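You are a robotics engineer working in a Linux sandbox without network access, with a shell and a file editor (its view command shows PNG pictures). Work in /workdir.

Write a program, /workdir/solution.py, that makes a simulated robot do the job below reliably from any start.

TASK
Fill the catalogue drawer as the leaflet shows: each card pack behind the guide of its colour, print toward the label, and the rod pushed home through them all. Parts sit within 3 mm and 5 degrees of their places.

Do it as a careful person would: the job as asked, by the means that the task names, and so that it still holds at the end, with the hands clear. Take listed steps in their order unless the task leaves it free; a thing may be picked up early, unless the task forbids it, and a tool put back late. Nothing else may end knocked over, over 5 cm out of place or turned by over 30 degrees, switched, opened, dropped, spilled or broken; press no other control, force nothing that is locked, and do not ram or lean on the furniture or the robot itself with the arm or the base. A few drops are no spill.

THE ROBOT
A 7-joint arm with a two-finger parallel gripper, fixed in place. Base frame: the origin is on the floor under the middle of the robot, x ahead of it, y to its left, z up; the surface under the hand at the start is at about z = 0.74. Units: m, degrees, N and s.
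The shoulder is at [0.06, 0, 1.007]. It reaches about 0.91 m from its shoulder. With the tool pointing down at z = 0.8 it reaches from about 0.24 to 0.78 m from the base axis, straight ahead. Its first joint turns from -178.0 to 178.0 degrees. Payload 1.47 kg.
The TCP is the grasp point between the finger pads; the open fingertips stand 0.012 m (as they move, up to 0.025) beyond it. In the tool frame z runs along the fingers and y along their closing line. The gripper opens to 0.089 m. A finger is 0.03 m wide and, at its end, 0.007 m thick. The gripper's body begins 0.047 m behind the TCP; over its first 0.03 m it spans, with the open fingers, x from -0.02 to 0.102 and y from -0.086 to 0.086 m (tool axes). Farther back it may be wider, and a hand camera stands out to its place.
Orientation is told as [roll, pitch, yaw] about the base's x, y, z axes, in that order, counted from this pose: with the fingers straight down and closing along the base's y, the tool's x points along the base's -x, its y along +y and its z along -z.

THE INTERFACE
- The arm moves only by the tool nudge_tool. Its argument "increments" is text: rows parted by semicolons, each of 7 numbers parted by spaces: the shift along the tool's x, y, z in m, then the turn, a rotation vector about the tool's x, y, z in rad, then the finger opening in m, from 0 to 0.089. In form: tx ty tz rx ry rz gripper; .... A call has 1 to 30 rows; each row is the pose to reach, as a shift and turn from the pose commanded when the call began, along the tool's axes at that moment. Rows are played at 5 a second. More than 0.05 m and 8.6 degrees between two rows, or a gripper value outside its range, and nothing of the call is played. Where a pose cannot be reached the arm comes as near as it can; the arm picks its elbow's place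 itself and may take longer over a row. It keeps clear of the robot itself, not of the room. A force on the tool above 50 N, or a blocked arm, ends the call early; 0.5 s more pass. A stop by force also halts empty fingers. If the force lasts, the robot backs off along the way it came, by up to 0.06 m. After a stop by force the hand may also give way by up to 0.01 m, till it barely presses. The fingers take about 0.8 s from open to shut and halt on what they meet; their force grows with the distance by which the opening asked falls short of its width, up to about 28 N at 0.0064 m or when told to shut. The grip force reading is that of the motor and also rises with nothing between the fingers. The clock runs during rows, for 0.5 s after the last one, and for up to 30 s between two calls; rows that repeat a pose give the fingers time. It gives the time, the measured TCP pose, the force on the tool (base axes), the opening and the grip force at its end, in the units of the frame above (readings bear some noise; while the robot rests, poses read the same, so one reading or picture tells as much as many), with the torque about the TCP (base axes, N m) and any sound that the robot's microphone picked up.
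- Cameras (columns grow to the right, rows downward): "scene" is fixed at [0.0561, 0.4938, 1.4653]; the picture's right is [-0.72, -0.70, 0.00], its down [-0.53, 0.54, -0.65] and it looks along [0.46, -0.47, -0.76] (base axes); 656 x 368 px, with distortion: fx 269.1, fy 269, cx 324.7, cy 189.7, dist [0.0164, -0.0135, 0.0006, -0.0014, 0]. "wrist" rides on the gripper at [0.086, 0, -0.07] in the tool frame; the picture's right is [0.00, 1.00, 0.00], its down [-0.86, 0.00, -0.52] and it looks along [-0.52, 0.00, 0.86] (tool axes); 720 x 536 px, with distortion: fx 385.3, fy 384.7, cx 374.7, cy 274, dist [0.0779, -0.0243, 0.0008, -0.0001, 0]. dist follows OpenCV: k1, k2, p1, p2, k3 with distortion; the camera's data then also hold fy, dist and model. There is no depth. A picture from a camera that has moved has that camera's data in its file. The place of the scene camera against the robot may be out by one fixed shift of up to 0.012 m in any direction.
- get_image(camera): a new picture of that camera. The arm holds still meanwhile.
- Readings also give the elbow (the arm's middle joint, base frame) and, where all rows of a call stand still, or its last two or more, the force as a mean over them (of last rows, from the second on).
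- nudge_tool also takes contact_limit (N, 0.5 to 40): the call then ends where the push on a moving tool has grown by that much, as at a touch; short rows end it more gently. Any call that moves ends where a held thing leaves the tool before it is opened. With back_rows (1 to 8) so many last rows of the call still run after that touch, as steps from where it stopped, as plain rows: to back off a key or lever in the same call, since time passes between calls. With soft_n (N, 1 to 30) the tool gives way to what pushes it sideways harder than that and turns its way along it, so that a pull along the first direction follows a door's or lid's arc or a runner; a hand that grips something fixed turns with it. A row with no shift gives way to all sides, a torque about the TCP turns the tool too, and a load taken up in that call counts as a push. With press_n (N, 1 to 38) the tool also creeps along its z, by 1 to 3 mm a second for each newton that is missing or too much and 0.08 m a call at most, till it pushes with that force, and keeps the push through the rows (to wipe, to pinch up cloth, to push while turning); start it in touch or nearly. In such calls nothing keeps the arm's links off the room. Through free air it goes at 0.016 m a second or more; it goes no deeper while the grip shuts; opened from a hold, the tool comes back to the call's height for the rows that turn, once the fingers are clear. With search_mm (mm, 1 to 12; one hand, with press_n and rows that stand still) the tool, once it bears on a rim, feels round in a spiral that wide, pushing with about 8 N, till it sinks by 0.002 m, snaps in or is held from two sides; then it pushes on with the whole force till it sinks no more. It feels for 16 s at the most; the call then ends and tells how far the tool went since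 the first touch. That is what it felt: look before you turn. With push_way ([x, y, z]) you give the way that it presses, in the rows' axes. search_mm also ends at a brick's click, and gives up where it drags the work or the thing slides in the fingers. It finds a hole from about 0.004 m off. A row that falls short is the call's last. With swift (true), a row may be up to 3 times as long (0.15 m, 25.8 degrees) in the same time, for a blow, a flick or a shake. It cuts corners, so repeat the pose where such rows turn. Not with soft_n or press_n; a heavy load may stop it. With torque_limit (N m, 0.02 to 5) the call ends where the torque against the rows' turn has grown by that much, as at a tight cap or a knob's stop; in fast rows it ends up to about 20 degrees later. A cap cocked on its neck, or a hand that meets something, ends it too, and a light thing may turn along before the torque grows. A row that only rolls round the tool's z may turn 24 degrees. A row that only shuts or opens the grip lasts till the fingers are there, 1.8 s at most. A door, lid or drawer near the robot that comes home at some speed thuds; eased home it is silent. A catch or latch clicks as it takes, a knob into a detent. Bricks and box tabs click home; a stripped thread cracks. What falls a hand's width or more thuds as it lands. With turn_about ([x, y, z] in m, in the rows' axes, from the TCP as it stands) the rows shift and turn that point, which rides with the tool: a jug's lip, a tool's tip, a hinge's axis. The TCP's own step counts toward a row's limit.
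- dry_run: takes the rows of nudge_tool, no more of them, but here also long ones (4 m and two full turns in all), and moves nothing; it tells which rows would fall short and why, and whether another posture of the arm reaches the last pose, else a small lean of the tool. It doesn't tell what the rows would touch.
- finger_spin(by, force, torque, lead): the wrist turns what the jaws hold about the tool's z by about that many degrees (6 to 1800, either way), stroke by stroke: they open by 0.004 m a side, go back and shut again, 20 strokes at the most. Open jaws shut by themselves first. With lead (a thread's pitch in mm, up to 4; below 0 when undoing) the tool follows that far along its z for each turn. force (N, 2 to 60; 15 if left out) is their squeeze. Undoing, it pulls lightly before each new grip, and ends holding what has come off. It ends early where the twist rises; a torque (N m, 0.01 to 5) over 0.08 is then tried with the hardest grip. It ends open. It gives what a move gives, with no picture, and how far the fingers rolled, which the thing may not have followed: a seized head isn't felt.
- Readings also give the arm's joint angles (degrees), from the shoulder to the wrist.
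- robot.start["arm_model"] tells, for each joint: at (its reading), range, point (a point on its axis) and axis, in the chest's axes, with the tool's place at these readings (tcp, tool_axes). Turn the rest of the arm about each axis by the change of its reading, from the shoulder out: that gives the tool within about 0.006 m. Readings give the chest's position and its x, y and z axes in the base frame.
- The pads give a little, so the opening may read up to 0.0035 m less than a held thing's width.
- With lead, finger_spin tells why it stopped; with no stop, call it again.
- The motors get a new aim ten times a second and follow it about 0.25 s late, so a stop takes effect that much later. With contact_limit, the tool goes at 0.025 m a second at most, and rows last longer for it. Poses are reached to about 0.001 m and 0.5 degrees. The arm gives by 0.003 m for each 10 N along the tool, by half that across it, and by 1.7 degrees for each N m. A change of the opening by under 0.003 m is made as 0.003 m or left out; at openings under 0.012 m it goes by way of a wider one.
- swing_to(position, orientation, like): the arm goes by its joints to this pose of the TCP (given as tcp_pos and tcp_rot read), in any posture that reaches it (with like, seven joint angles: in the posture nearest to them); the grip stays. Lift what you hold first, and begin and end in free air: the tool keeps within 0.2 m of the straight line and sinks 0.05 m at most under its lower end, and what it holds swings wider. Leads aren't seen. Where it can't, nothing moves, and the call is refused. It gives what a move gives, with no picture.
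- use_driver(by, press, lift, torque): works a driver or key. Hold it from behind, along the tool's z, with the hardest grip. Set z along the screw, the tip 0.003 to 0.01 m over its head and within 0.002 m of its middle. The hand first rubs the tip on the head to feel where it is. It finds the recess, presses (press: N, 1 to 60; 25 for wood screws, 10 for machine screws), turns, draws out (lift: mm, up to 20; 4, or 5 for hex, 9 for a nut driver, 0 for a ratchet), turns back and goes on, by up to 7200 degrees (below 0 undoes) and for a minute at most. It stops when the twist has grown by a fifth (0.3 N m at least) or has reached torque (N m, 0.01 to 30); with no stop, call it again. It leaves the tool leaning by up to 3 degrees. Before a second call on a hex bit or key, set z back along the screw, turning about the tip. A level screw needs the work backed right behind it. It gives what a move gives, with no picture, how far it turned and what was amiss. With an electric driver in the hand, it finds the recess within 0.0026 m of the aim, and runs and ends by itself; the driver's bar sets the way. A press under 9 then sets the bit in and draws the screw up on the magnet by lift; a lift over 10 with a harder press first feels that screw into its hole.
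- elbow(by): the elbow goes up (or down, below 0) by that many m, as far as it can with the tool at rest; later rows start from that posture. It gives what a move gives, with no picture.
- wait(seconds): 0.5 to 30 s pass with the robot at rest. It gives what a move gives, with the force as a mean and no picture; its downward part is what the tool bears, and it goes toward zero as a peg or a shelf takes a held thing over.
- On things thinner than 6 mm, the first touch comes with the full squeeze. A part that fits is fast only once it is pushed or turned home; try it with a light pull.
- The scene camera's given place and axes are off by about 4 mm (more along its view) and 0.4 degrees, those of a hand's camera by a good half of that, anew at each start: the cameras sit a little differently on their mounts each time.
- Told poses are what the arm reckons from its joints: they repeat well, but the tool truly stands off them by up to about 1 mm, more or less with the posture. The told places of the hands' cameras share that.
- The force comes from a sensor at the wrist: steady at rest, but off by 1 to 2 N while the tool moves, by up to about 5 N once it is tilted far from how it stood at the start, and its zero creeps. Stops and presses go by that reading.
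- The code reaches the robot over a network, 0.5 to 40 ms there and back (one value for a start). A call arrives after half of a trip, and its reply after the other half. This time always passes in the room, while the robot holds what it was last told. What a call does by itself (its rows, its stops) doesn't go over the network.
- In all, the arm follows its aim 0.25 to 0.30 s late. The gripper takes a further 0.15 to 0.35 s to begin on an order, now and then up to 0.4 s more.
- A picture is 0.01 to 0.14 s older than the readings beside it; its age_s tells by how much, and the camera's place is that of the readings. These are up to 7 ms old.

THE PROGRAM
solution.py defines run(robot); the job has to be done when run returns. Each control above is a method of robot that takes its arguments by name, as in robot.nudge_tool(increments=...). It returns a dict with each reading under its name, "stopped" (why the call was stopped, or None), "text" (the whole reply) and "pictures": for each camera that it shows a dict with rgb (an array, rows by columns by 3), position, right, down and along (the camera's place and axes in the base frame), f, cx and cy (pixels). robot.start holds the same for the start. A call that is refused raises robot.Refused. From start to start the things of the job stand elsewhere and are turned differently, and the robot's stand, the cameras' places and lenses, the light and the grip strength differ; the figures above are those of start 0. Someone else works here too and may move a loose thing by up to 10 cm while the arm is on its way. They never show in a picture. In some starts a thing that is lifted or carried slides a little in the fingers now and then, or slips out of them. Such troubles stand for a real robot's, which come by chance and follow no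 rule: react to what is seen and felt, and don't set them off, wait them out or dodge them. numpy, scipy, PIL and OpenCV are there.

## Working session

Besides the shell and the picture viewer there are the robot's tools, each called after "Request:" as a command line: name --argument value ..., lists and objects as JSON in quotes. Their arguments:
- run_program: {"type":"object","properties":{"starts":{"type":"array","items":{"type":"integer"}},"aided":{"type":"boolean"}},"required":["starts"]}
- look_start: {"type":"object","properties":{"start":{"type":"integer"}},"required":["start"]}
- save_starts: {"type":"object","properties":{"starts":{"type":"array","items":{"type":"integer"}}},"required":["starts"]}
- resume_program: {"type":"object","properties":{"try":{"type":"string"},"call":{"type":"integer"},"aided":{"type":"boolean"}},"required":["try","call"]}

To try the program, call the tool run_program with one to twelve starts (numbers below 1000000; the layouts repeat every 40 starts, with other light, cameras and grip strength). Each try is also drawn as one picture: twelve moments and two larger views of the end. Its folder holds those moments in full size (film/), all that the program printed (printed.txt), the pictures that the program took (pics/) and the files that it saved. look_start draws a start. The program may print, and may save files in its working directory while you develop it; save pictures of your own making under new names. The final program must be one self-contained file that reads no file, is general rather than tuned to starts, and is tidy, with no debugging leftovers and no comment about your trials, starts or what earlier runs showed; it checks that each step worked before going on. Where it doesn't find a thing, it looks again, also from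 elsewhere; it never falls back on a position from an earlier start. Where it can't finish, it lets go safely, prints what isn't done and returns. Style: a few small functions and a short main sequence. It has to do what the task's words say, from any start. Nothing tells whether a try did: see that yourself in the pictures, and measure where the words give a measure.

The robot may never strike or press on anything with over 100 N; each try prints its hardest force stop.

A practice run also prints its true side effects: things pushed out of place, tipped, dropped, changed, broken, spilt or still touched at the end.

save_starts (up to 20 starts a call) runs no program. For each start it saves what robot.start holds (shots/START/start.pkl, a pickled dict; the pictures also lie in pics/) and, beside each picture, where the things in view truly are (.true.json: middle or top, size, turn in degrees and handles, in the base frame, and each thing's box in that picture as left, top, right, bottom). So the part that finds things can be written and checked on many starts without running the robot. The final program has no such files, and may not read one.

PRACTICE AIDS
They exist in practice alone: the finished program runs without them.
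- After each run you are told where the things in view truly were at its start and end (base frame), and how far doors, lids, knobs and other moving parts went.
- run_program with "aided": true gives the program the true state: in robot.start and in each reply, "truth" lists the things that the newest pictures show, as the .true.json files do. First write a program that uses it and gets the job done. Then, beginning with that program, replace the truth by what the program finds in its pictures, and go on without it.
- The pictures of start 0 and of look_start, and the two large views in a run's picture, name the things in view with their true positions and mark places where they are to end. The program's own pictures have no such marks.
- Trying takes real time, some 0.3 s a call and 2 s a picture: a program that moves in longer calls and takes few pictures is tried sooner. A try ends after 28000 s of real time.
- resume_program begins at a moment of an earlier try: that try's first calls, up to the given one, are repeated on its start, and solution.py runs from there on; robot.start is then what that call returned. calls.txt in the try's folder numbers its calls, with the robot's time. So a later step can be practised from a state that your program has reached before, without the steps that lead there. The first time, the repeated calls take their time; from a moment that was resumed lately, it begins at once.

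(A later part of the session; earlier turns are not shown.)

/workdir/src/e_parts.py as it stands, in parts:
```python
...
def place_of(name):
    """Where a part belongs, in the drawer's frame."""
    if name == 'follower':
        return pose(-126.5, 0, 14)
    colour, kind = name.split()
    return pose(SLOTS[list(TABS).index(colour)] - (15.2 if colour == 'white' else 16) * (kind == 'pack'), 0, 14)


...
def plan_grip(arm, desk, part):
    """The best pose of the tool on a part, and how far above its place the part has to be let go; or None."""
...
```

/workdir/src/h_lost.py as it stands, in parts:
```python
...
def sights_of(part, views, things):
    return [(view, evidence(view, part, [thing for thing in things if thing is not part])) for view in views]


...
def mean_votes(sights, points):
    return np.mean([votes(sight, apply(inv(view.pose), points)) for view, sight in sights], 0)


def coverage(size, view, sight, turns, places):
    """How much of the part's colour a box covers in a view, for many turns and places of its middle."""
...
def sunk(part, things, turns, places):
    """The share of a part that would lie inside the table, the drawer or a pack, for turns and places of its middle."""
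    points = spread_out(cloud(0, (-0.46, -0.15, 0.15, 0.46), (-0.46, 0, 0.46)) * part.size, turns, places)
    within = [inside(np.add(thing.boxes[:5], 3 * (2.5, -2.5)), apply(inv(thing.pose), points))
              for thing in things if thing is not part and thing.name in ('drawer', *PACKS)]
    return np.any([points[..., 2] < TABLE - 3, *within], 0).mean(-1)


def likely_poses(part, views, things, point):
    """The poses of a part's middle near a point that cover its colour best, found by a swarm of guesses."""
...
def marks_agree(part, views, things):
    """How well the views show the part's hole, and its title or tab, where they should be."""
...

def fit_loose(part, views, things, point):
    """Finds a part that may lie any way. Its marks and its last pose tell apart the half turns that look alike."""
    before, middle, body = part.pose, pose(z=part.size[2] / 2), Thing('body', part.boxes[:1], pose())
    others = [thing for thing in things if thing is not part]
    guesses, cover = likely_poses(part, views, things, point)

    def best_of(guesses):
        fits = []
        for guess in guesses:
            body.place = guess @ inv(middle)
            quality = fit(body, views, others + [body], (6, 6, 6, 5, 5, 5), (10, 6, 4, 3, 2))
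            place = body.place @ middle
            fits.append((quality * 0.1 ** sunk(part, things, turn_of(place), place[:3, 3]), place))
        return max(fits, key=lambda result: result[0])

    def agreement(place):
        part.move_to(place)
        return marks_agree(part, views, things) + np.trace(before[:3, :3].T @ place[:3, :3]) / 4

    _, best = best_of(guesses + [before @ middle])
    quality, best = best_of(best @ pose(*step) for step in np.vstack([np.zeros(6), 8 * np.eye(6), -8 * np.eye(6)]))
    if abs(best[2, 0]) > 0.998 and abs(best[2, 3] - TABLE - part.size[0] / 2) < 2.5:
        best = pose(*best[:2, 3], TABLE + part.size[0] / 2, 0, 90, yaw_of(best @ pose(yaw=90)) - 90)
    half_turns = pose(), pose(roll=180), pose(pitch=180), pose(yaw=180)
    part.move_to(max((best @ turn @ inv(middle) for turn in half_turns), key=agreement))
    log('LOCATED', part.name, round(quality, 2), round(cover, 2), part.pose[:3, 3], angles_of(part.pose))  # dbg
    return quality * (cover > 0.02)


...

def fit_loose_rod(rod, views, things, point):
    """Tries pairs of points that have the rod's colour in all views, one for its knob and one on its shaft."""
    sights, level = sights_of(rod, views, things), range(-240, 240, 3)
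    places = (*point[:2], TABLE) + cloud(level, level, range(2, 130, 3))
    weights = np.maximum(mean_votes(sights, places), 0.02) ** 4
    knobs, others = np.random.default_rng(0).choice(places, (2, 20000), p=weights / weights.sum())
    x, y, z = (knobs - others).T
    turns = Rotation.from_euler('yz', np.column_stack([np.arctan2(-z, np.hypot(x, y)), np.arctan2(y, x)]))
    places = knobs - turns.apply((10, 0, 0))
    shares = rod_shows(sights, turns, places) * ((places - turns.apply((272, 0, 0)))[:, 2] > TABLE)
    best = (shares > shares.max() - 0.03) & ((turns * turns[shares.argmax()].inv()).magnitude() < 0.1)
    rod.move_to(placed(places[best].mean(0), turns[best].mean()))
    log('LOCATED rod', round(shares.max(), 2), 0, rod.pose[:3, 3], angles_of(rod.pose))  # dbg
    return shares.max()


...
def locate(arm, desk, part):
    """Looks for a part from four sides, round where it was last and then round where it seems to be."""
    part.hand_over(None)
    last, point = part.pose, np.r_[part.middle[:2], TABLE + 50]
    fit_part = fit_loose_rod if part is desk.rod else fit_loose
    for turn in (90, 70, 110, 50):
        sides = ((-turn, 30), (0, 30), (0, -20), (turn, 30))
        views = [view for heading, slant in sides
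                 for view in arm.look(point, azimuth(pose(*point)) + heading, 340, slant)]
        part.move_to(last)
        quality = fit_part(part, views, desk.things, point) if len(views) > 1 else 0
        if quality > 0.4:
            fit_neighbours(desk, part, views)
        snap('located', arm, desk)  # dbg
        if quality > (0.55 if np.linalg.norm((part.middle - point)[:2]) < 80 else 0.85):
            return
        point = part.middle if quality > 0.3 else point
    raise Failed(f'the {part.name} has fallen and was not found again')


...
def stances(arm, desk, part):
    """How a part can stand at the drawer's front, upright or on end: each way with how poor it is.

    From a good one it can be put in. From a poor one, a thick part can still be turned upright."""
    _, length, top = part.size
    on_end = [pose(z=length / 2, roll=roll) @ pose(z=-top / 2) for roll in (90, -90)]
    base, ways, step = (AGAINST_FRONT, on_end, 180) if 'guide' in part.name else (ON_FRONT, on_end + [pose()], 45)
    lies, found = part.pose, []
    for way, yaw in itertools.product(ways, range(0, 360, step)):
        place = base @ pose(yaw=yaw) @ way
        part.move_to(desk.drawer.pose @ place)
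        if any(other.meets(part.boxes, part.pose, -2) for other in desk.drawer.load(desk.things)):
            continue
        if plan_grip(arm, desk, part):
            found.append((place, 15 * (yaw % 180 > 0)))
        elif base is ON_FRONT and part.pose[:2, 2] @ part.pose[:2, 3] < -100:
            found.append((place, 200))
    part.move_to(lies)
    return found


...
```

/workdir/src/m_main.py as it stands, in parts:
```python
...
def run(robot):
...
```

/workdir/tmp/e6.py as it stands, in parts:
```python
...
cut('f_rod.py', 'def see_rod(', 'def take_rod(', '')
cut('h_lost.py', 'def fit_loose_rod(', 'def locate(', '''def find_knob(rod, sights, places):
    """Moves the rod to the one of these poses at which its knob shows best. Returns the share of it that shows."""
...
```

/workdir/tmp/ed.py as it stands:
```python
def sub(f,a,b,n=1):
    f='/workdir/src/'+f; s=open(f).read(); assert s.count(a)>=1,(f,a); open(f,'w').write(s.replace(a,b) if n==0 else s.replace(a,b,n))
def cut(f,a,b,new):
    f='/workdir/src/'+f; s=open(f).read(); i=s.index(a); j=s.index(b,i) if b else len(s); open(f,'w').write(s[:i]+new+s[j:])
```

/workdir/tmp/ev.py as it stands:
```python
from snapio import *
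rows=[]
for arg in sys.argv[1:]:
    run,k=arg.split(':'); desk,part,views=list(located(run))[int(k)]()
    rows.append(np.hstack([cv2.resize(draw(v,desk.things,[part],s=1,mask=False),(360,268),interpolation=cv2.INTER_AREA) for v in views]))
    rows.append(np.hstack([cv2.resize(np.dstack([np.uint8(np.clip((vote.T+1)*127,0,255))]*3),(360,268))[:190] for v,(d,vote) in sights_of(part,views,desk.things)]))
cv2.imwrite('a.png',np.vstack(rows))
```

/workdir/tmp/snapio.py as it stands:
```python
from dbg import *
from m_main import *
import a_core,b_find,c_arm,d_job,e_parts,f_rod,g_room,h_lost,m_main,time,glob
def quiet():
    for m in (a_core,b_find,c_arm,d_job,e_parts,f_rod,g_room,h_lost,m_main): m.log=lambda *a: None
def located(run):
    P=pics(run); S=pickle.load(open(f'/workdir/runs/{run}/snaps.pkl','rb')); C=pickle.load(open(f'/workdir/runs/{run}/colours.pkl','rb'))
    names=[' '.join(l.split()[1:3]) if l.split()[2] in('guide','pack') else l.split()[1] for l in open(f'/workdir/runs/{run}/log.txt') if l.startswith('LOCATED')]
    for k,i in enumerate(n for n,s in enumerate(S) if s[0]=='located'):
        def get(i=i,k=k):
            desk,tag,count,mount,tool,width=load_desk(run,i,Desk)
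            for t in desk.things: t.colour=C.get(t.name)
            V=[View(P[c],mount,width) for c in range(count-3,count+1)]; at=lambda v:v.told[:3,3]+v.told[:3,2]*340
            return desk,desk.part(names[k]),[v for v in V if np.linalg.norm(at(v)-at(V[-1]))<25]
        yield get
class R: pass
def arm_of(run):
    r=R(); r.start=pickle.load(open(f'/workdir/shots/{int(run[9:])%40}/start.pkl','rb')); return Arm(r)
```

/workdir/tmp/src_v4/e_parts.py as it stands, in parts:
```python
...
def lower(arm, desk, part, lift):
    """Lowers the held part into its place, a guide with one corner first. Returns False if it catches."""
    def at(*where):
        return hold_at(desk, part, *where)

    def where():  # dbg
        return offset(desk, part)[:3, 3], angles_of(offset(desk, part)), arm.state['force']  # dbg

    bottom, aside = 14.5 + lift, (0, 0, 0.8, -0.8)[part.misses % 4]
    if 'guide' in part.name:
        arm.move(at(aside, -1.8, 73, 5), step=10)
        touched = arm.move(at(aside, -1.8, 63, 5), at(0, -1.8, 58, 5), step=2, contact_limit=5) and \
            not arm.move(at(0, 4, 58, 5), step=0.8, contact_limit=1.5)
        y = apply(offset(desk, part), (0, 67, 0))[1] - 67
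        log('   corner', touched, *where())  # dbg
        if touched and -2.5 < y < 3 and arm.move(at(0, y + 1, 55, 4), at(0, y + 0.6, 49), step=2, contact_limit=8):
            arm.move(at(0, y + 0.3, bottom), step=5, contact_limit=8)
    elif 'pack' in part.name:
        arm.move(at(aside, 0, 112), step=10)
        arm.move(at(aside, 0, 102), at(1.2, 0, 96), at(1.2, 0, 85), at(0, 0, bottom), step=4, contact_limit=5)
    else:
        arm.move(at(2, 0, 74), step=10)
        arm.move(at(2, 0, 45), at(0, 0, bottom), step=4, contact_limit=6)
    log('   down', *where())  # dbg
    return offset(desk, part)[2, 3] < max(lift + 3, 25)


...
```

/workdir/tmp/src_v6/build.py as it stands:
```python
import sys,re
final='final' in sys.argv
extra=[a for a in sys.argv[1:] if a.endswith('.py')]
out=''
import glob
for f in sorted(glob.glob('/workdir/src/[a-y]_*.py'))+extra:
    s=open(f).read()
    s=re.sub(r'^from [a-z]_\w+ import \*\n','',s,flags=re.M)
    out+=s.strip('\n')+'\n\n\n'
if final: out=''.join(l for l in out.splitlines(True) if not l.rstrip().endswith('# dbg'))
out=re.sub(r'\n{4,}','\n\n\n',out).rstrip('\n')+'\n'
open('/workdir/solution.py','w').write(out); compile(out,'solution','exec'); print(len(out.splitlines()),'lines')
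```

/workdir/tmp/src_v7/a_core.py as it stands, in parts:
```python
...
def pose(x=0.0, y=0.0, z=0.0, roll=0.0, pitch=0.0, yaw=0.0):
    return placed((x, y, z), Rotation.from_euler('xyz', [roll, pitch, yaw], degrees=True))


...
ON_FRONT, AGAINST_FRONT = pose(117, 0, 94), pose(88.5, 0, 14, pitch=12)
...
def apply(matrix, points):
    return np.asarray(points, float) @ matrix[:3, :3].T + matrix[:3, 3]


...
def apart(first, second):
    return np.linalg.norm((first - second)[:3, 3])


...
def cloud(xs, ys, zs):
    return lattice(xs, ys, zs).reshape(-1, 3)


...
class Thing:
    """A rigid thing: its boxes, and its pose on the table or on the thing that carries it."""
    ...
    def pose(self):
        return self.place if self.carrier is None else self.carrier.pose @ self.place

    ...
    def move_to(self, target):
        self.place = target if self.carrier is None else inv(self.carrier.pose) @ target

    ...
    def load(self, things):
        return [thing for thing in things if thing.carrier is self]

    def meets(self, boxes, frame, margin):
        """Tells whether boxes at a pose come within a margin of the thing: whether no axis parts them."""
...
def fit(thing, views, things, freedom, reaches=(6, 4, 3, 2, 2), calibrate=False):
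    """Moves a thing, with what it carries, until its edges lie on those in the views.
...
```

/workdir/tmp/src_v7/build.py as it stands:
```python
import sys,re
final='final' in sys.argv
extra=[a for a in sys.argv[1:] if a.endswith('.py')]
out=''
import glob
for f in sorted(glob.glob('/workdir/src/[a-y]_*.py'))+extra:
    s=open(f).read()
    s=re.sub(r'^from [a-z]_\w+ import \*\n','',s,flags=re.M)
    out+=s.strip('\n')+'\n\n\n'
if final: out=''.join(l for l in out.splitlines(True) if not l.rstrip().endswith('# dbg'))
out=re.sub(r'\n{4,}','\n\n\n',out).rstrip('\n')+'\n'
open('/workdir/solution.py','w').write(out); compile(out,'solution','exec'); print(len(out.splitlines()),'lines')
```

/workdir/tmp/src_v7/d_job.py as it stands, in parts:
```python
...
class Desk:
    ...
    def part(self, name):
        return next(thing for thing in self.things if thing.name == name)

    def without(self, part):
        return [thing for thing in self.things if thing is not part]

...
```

```bash
cd /workdir/src; cat > /tmp/e1.py <<'E'
from ed import *
cut('h_lost.py', "    base, ways, step = ", "    part.move_to(lies)\n    return found", '''    if 'guide' in part.name:
        bases, ways = [(AGAINST_FRONT, 0), (pose(-7) @ AGAINST_FRONT, 50)], on_end
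    else:
        bases, ways = [(ON_FRONT @ pose(yaw=yaw), abs(yaw) / 4) for yaw in (0, 45, -45, 90)], on_end + [pose()]
    lies, found = part.pose, []
    for (base, poor), yaw, way in itertools.product(bases, (0, 180), ways):
        place = base @ pose(yaw=yaw) @ way
        part.move_to(desk.drawer.pose @ place)
        if any(other.meets(part.boxes, part.pose, -2) for other in desk.drawer.load(desk.things)):
            continue
        if plan_grip(arm, desk, part):
            found.append((place, poor))
        elif 'guide' not in part.name and part.pose[:2, 2] @ part.pose[:2, 3] < -100:
            found.append((place, poor + 200))
''')
sub('h_lost.py', '''def fit_loose(part, views, things, point):''', '''def fit_loose(part, views, desk, point):''')
sub('h_lost.py', '''    others = [thing for thing in things if thing is not part]
    guesses, cover''', '''    things, home = desk.things, desk.drawer.pose @ place_of(part.name)
    guesses, cover''')
sub('h_lost.py', "fit(body, views, others + [body],", "fit(body, views, desk.without(part) + [body],")
sub('h_lost.py', "best_of(guesses + [before @ middle])", "best_of(guesses + [before @ middle, home @ middle])")
sub('h_lost.py', "return quality * (cover > 0.02)", "return quality * (cover > 0.02 or quality > 0.7 and apart(part.pose, home) < 4)")
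sub('h_lost.py', "def fit_loose_rod(rod, views, things, point):", "def fit_loose_rod(rod, views, desk, point):")
sub('h_lost.py', "sights, level = sights_of(rod, views, things),", "sights, level = sights_of(rod, views, desk.things),")
sub('h_lost.py', "fit_part(part, views, desk.things, point)", "fit_part(part, views, desk, point)")
E
PYTHONPATH=/workdir/tmp python /tmp/e1.py; cd ../tmp; cat mkset.py t64.py
```

```text
from snapio import *
quiet(); out=[]
for d in sorted(sum((glob.glob(f'/workdir/runs/{b}_*') for b in sys.argv[1:]),[])):
    run=d.split('/')[-1]; Q=[float(l.split('[')[0].split()[-2]) for l in open(d+'/log.txt') if l.startswith('LOCATED')]; last={}
    for k,g in enumerate(located(run)):
        desk,part,views=g()
        if part is desk.rod: continue
        if part.name in last and sum(apart(p,part.pose)<3 for p in last[part.name])>=1: continue
        last.setdefault(part.name,[]).append(part.pose)
        pen=lowest(part.boxes,part.pose)<TABLE-4 or any(t.meets(part.boxes,part.pose,-4) for t in desk.without(part) if t.name!='leaflet')
        out.append((run,k,part.name,Q[k],pen))
pickle.dump(out,open('set.pkl','wb')); print(len(out)); print([(r[1:3]+r[9:],k,q,int(p)) for r,k,n,q,p in out if p or q<0.66])
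import os; os.environ['OMP_NUM_THREADS']='1'; os.environ['OPENBLAS_NUM_THREADS']='1'
from snapio import *
quiet(); cv2.setNumThreads(1)
from multiprocessing import Pool
def one(s):
    run,k,name,q0,pen=s
    desk,part,views=list(located(run))[k](); ref=part.pose
    v=views[-1]; point=v.pose[:3,3]+v.pose[:3,2]*340
    part.move_to(pose(z=400)@ref); t=time.time()
    q=fit_loose(part,views,desk.things,point)
    return ref,part.pose,q,q0,time.time()-t
if __name__=='__main__':
    S=pickle.load(open('set.pkl','rb'))
    if len(sys.argv)>1: S=[s for s in S if f'{s[0][9:]}:{s[1]}' in sys.argv[1:]]
    with Pool(2) as p: Rs=p.map(one,S,1)
    mid=pose(z=37.5); print(len(S))
    for k,r in zip(S,Rs):
        d=inv(r[0]@mid)@r[1]@mid
        if np.linalg.norm(d[:3,3])>5 or np.diag(d)[:3].min()<0.99 or r[2]<0.6 or len(sys.argv)>1: print(k[0][1:3],k[0][9:],k[1],r[0][:3,3].round(),r[3],r[1][:3,3].round(),round(r[2],2),np.diag(d)[:3].round(1))
```

```bash
cd /workdir/tmp; sed -i 's/fit_loose(part,views,desk.things,point)/fit_loose(part,views,desk,point)/' t64.py; python mkset.py 040 042 | cut -c1-600; timeout 560 python t64.py
```

```text
126
[('40209', 0, 0.6, 1), ('40209', 1, 0.63, 1), ('40217', 0, 0.7, 1), ('40217', 1, 0.66, 1), ('40217', 2, 0.7, 1), ('40217', 4, 0.84, 1), ('40217', 5, 0.68, 1), ('40217', 9, 0.68, 1), ('40217', 10, 0.7, 1), ('40217', 11, 0.72, 1), ('40217', 12, 0.79, 1), ('40217', 13, 0.82, 1), ('40217', 14, 0.81, 1), ('40225', 11, 0.71, 1), ('40225', 16, 0.6, 0), ('40225', 22, 0.57, 0), ('40230', 1, 0.64, 1), ('40230', 13, 0.73, 1), ('40230', 14, 0.71, 1), ('40233', 5, 0.83, 1), ('40235', 2, 0.77, 1), ('40235', 4, 0.87, 1), ('40235', 17, 0.97, 1), ('40235', 20, 0.63, 0), ('42205', 0, 0.8, 1), ('42212', 4, 0.47,
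126
40 209 0 [ 513. -106.  740.] 0.6 [ 513. -103.  755.] 0.67 [1. 1. 1.]
40 209 1 [ 512. -110.  741.] 0.63 [ 513. -105.  750.] 0.69 [1. 1. 1.]
40 217 0 [ 570. -130.  732.] 0.7 [ 498. -220.  741.] 0.89 [0.1 0.1 1. ]
40 217 1 [ 566. -129.  732.] 0.66 [ 498. -220.  741.] 0.92 [0.1 0.1 1. ]
40 217 2 [ 556. -130.  730.] 0.7 [ 498. -220.  741.] 0.91 [0.1 0.1 1. ]
40 217 4 [ 556. -123.  731.] 0.84 [ 498. -220.  741.] 0.92 [0.1 0.1 1. ]
40 217 5 [ 563. -126.  732.] 0.68 [ 498. -220.  741.] 0.93 [0.1 0.1 1. ]
40 217 9 [ 555. -130.  738.] 0.68 [ 499. -220.  741.] 0.93 [0.1 0.1 1. ]
40 217 10 [ 557. -132.  732.] 0.7 [ 498. -220.  741.] 0.93 [0.1 0.1 1. ]
40 217 11 [627. -59. 738.] 0.72 [623. -57. 753.] 0.72 [1. 1. 1.]
40 217 12 [ 587. -127.  746.] 0.79 [ 592. -126.  737.] 0.79 [1. 1. 1.]
40 217 13 [628. -54. 817.] 0.82 [622. -58. 827.] 0.65 [1. 1. 1.]
40 217 14 [ 579. -124.  735.] 0.81 [ 587. -127.  753.] 0.6 [1. 1. 1.]
40 225 16 [ 580. -226.  820.] 0.6 [527. -35. 758.] 0.64 [1. 0. 0.]
40 230 1 [ 585. -104.  746.] 0.64 [ 587. -133.  784.] 0.71 [1. 1. 1.]
40 230 13 [ 582. -102.  737.] 0.73 [ 607. -129.  754.] 0.52 [1.  0.9 0.9]
40 230 14 [583. -99. 739.] 0.71 [ 587. -134.  783.] 0.67 [1. 1. 1.]
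40 235 9 [ 489. -102.  755.] 0.74 [495. -99. 755.] 0.79 [1. 1. 1.]
42 205 7 [754. 107. 772.] 1.0 [754. 109. 767.] 0.73 [1. 1. 1.]
42 212 4 [619. 368. 752.] 0.47 [573.  12. 754.] 0.63 [0.5 1.  0.5]
42 230 0 [559.  38. 794.] 0.54 [559.  38. 794.] 0.52 [1. 1. 1.]
42 96 15 [ 680. -339.  741.] 0.8 [ 680. -338.  738.] 0.59 [1. 1. 1.]
42 96 16 [ 687. -159.  848.] 0.41 [ 686. -161.  754.] 0.87 [1. 1. 1.]
42 96 17 [ 690. -164.  928.] 0.42 [ 686. -161.  754.] 0.89 [-1.  1. -1.]
42 96 18 [ 683. -165.  851.] 0.4 [ 686. -161.  755.] 0.87 [1. 1. 1.]
42 96 19 [ 907. -113.  814.] 0.68 [ 686. -161.  754.] 0.89 [ 0.5  0.2 -0.1]
```

```bash
cd /workdir/tmp; cat > t66.py <<'E'
import os; os.environ['OMP_NUM_THREADS']='1'; os.environ['OPENBLAS_NUM_THREADS']='1'
from snapio import *
quiet(); cv2.setNumThreads(1)
from multiprocessing import Pool
S=pickle.load(open('set.pkl','rb'))
def one(run):
    G=list(located(run)); out=[]
    for r,k,*_ in S:
        if r!=run: continue
        desk,part,views=G[k](); home=desk.drawer.pose@place_of(part.name)
        body=Thing('b',part.boxes[:1],home)
        q=fit(body,views,desk.without(part)+[body],(6,6,6,5,5,5),(10,6,4,3,2))
        out.append((round(q,2),run[1:3]+run[9:],k,part.name,round(apart(body.pose,home),1),round(apart(part.pose,home))))
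    return out
if __name__=='__main__':
    with Pool(2) as p: R_=sum(p.map(one,sorted({s[0] for s in S}),1),[])
    for r in sorted(R_,reverse=True)[:16]: print(*r)
E
python t66.py
```

```text
0.89 4296 19 green guide 1.5 235
0.89 4296 17 green guide 1.4 174
0.87 4296 18 green guide 1.1 97
0.86 4296 16 green guide 1.1 94
0.74 42212 0 white guide 1.7 2
0.74 42205 18 yellow guide 4.7 190
0.71 42230 8 yellow guide 2.4 2
0.7 40225 11 yellow guide 1.7 2
0.69 40235 9 red guide 1.0 7
0.69 40225 14 white guide 7.3 306
0.67 42205 15 yellow guide 4.5 186
0.65 42212 10 orange pack 7.0 212
0.64 42205 22 yellow guide 2.7 102
0.63 40225 16 white guide 4.8 209
0.63 40225 13 white guide 5.8 231
0.61 42205 20 yellow guide 2.6 276
```

```bash
cd /workdir/tmp; python - <<'E'
s=open('t66.py').read()
s=s.replace("        out.append((round(q,2),","        if q<0.55: continue\n        m=body.pose@pose(z=37.5); sg=sights_of(part,views,desk.things); c=[coverage(part.size,*x,Rotation.from_matrix([m[:3,:3]]),m[None,:3,3])[0] for x in sg]; mv=mean_votes(sg,apply(body.pose,cloud(0,range(-55,56,10),(60,66,72)))).mean()\n        out.append((round(q,2),np.round(c,2),round(mv,2),")
open('t66.py','w').write(s)
E
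python t66.py; python ev.py 042_start96:16
```

```text
Traceback (most recent call last):
  File "/workdir/tmp/t66.py", line 19, in <module>
    for r in sorted(R_,reverse=True)[:16]: print(*r)
             ~~~~~~^^^^^^^^^^^^^^^^^
ValueError: The truth value of an array with more than one element is ambiguous. Use a.any() or a.all()
```

View /workdir/tmp/a.png

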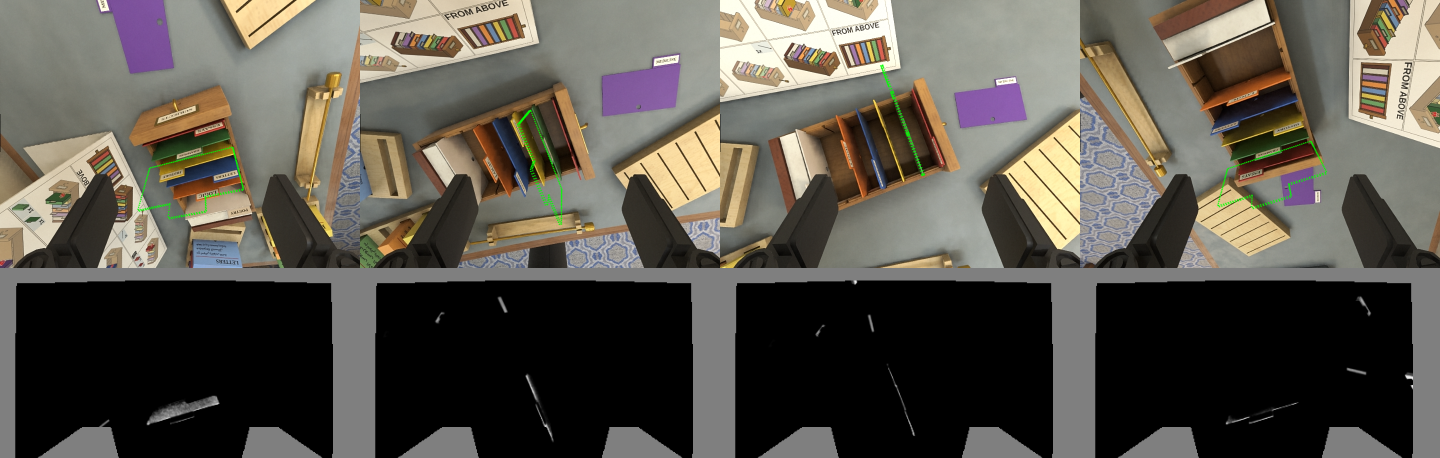

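```bash
cd /workdir/src; cat > /tmp/e1.py <<'E'
from ed import *
sub('h_lost.py', "best_of(guesses + [before @ middle, home @ middle])", "best_of(guesses + [before @ middle])")
sub('h_lost.py', "return quality * (cover > 0.02 or quality > 0.7 and apart(part.pose, home) < 4)", "return quality")
sub('h_lost.py', "    if abs(best[2, 0]) > 0.998 and", """    quality, in_place = quality * (cover > 0.02), best_of([desk.drawer.pose @ place_of(part.name) @ middle])
    if in_place[0] > max(quality + 0.2, 0.78):
        quality, best = in_place
    if abs(best[2, 0]) > 0.998 and""")
sub('h_lost.py', """    things, home = desk.things, desk.drawer.pose @ place_of(part.name)
    guesses, cover = likely_poses(part, views, things, point)""", """    guesses, cover = likely_poses(part, views, desk.things, point)""")
sub('h_lost.py', "0.1 ** sunk(part, things,", "0.1 ** sunk(part, desk.things,")
sub('h_lost.py', "return marks_agree(part, views, things) +", "return marks_agree(part, views, desk.things) +")
E
PYTHONPATH=/workdir/tmp python /tmp/e1.py; cd ../tmp; python t64.py 96:16 96:19 212:4 225:16 230:8; cd ../src; python build.py
```

```text
5
40 225 16 [ 580. -226.  820.] 0.6 [ 579. -234.  851.] 0.39 [1. 1. 1.]
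42 212 4 [619. 368. 752.] 0.47 [619. 373. 744.] 0.48 [1. 1. 1.]
42 230 8 [598. -98. 756.] 0.71 [598. -98. 756.] 0.71 [1. 1. 1.]
42 96 16 [ 687. -159.  848.] 0.41 [ 686. -161.  754.] 0.86 [1. 1. 1.]
42 96 19 [ 907. -113.  814.] 0.68 [ 686. -161.  754.] 0.89 [ 0.5  0.2 -0.1]
1639 lines
```

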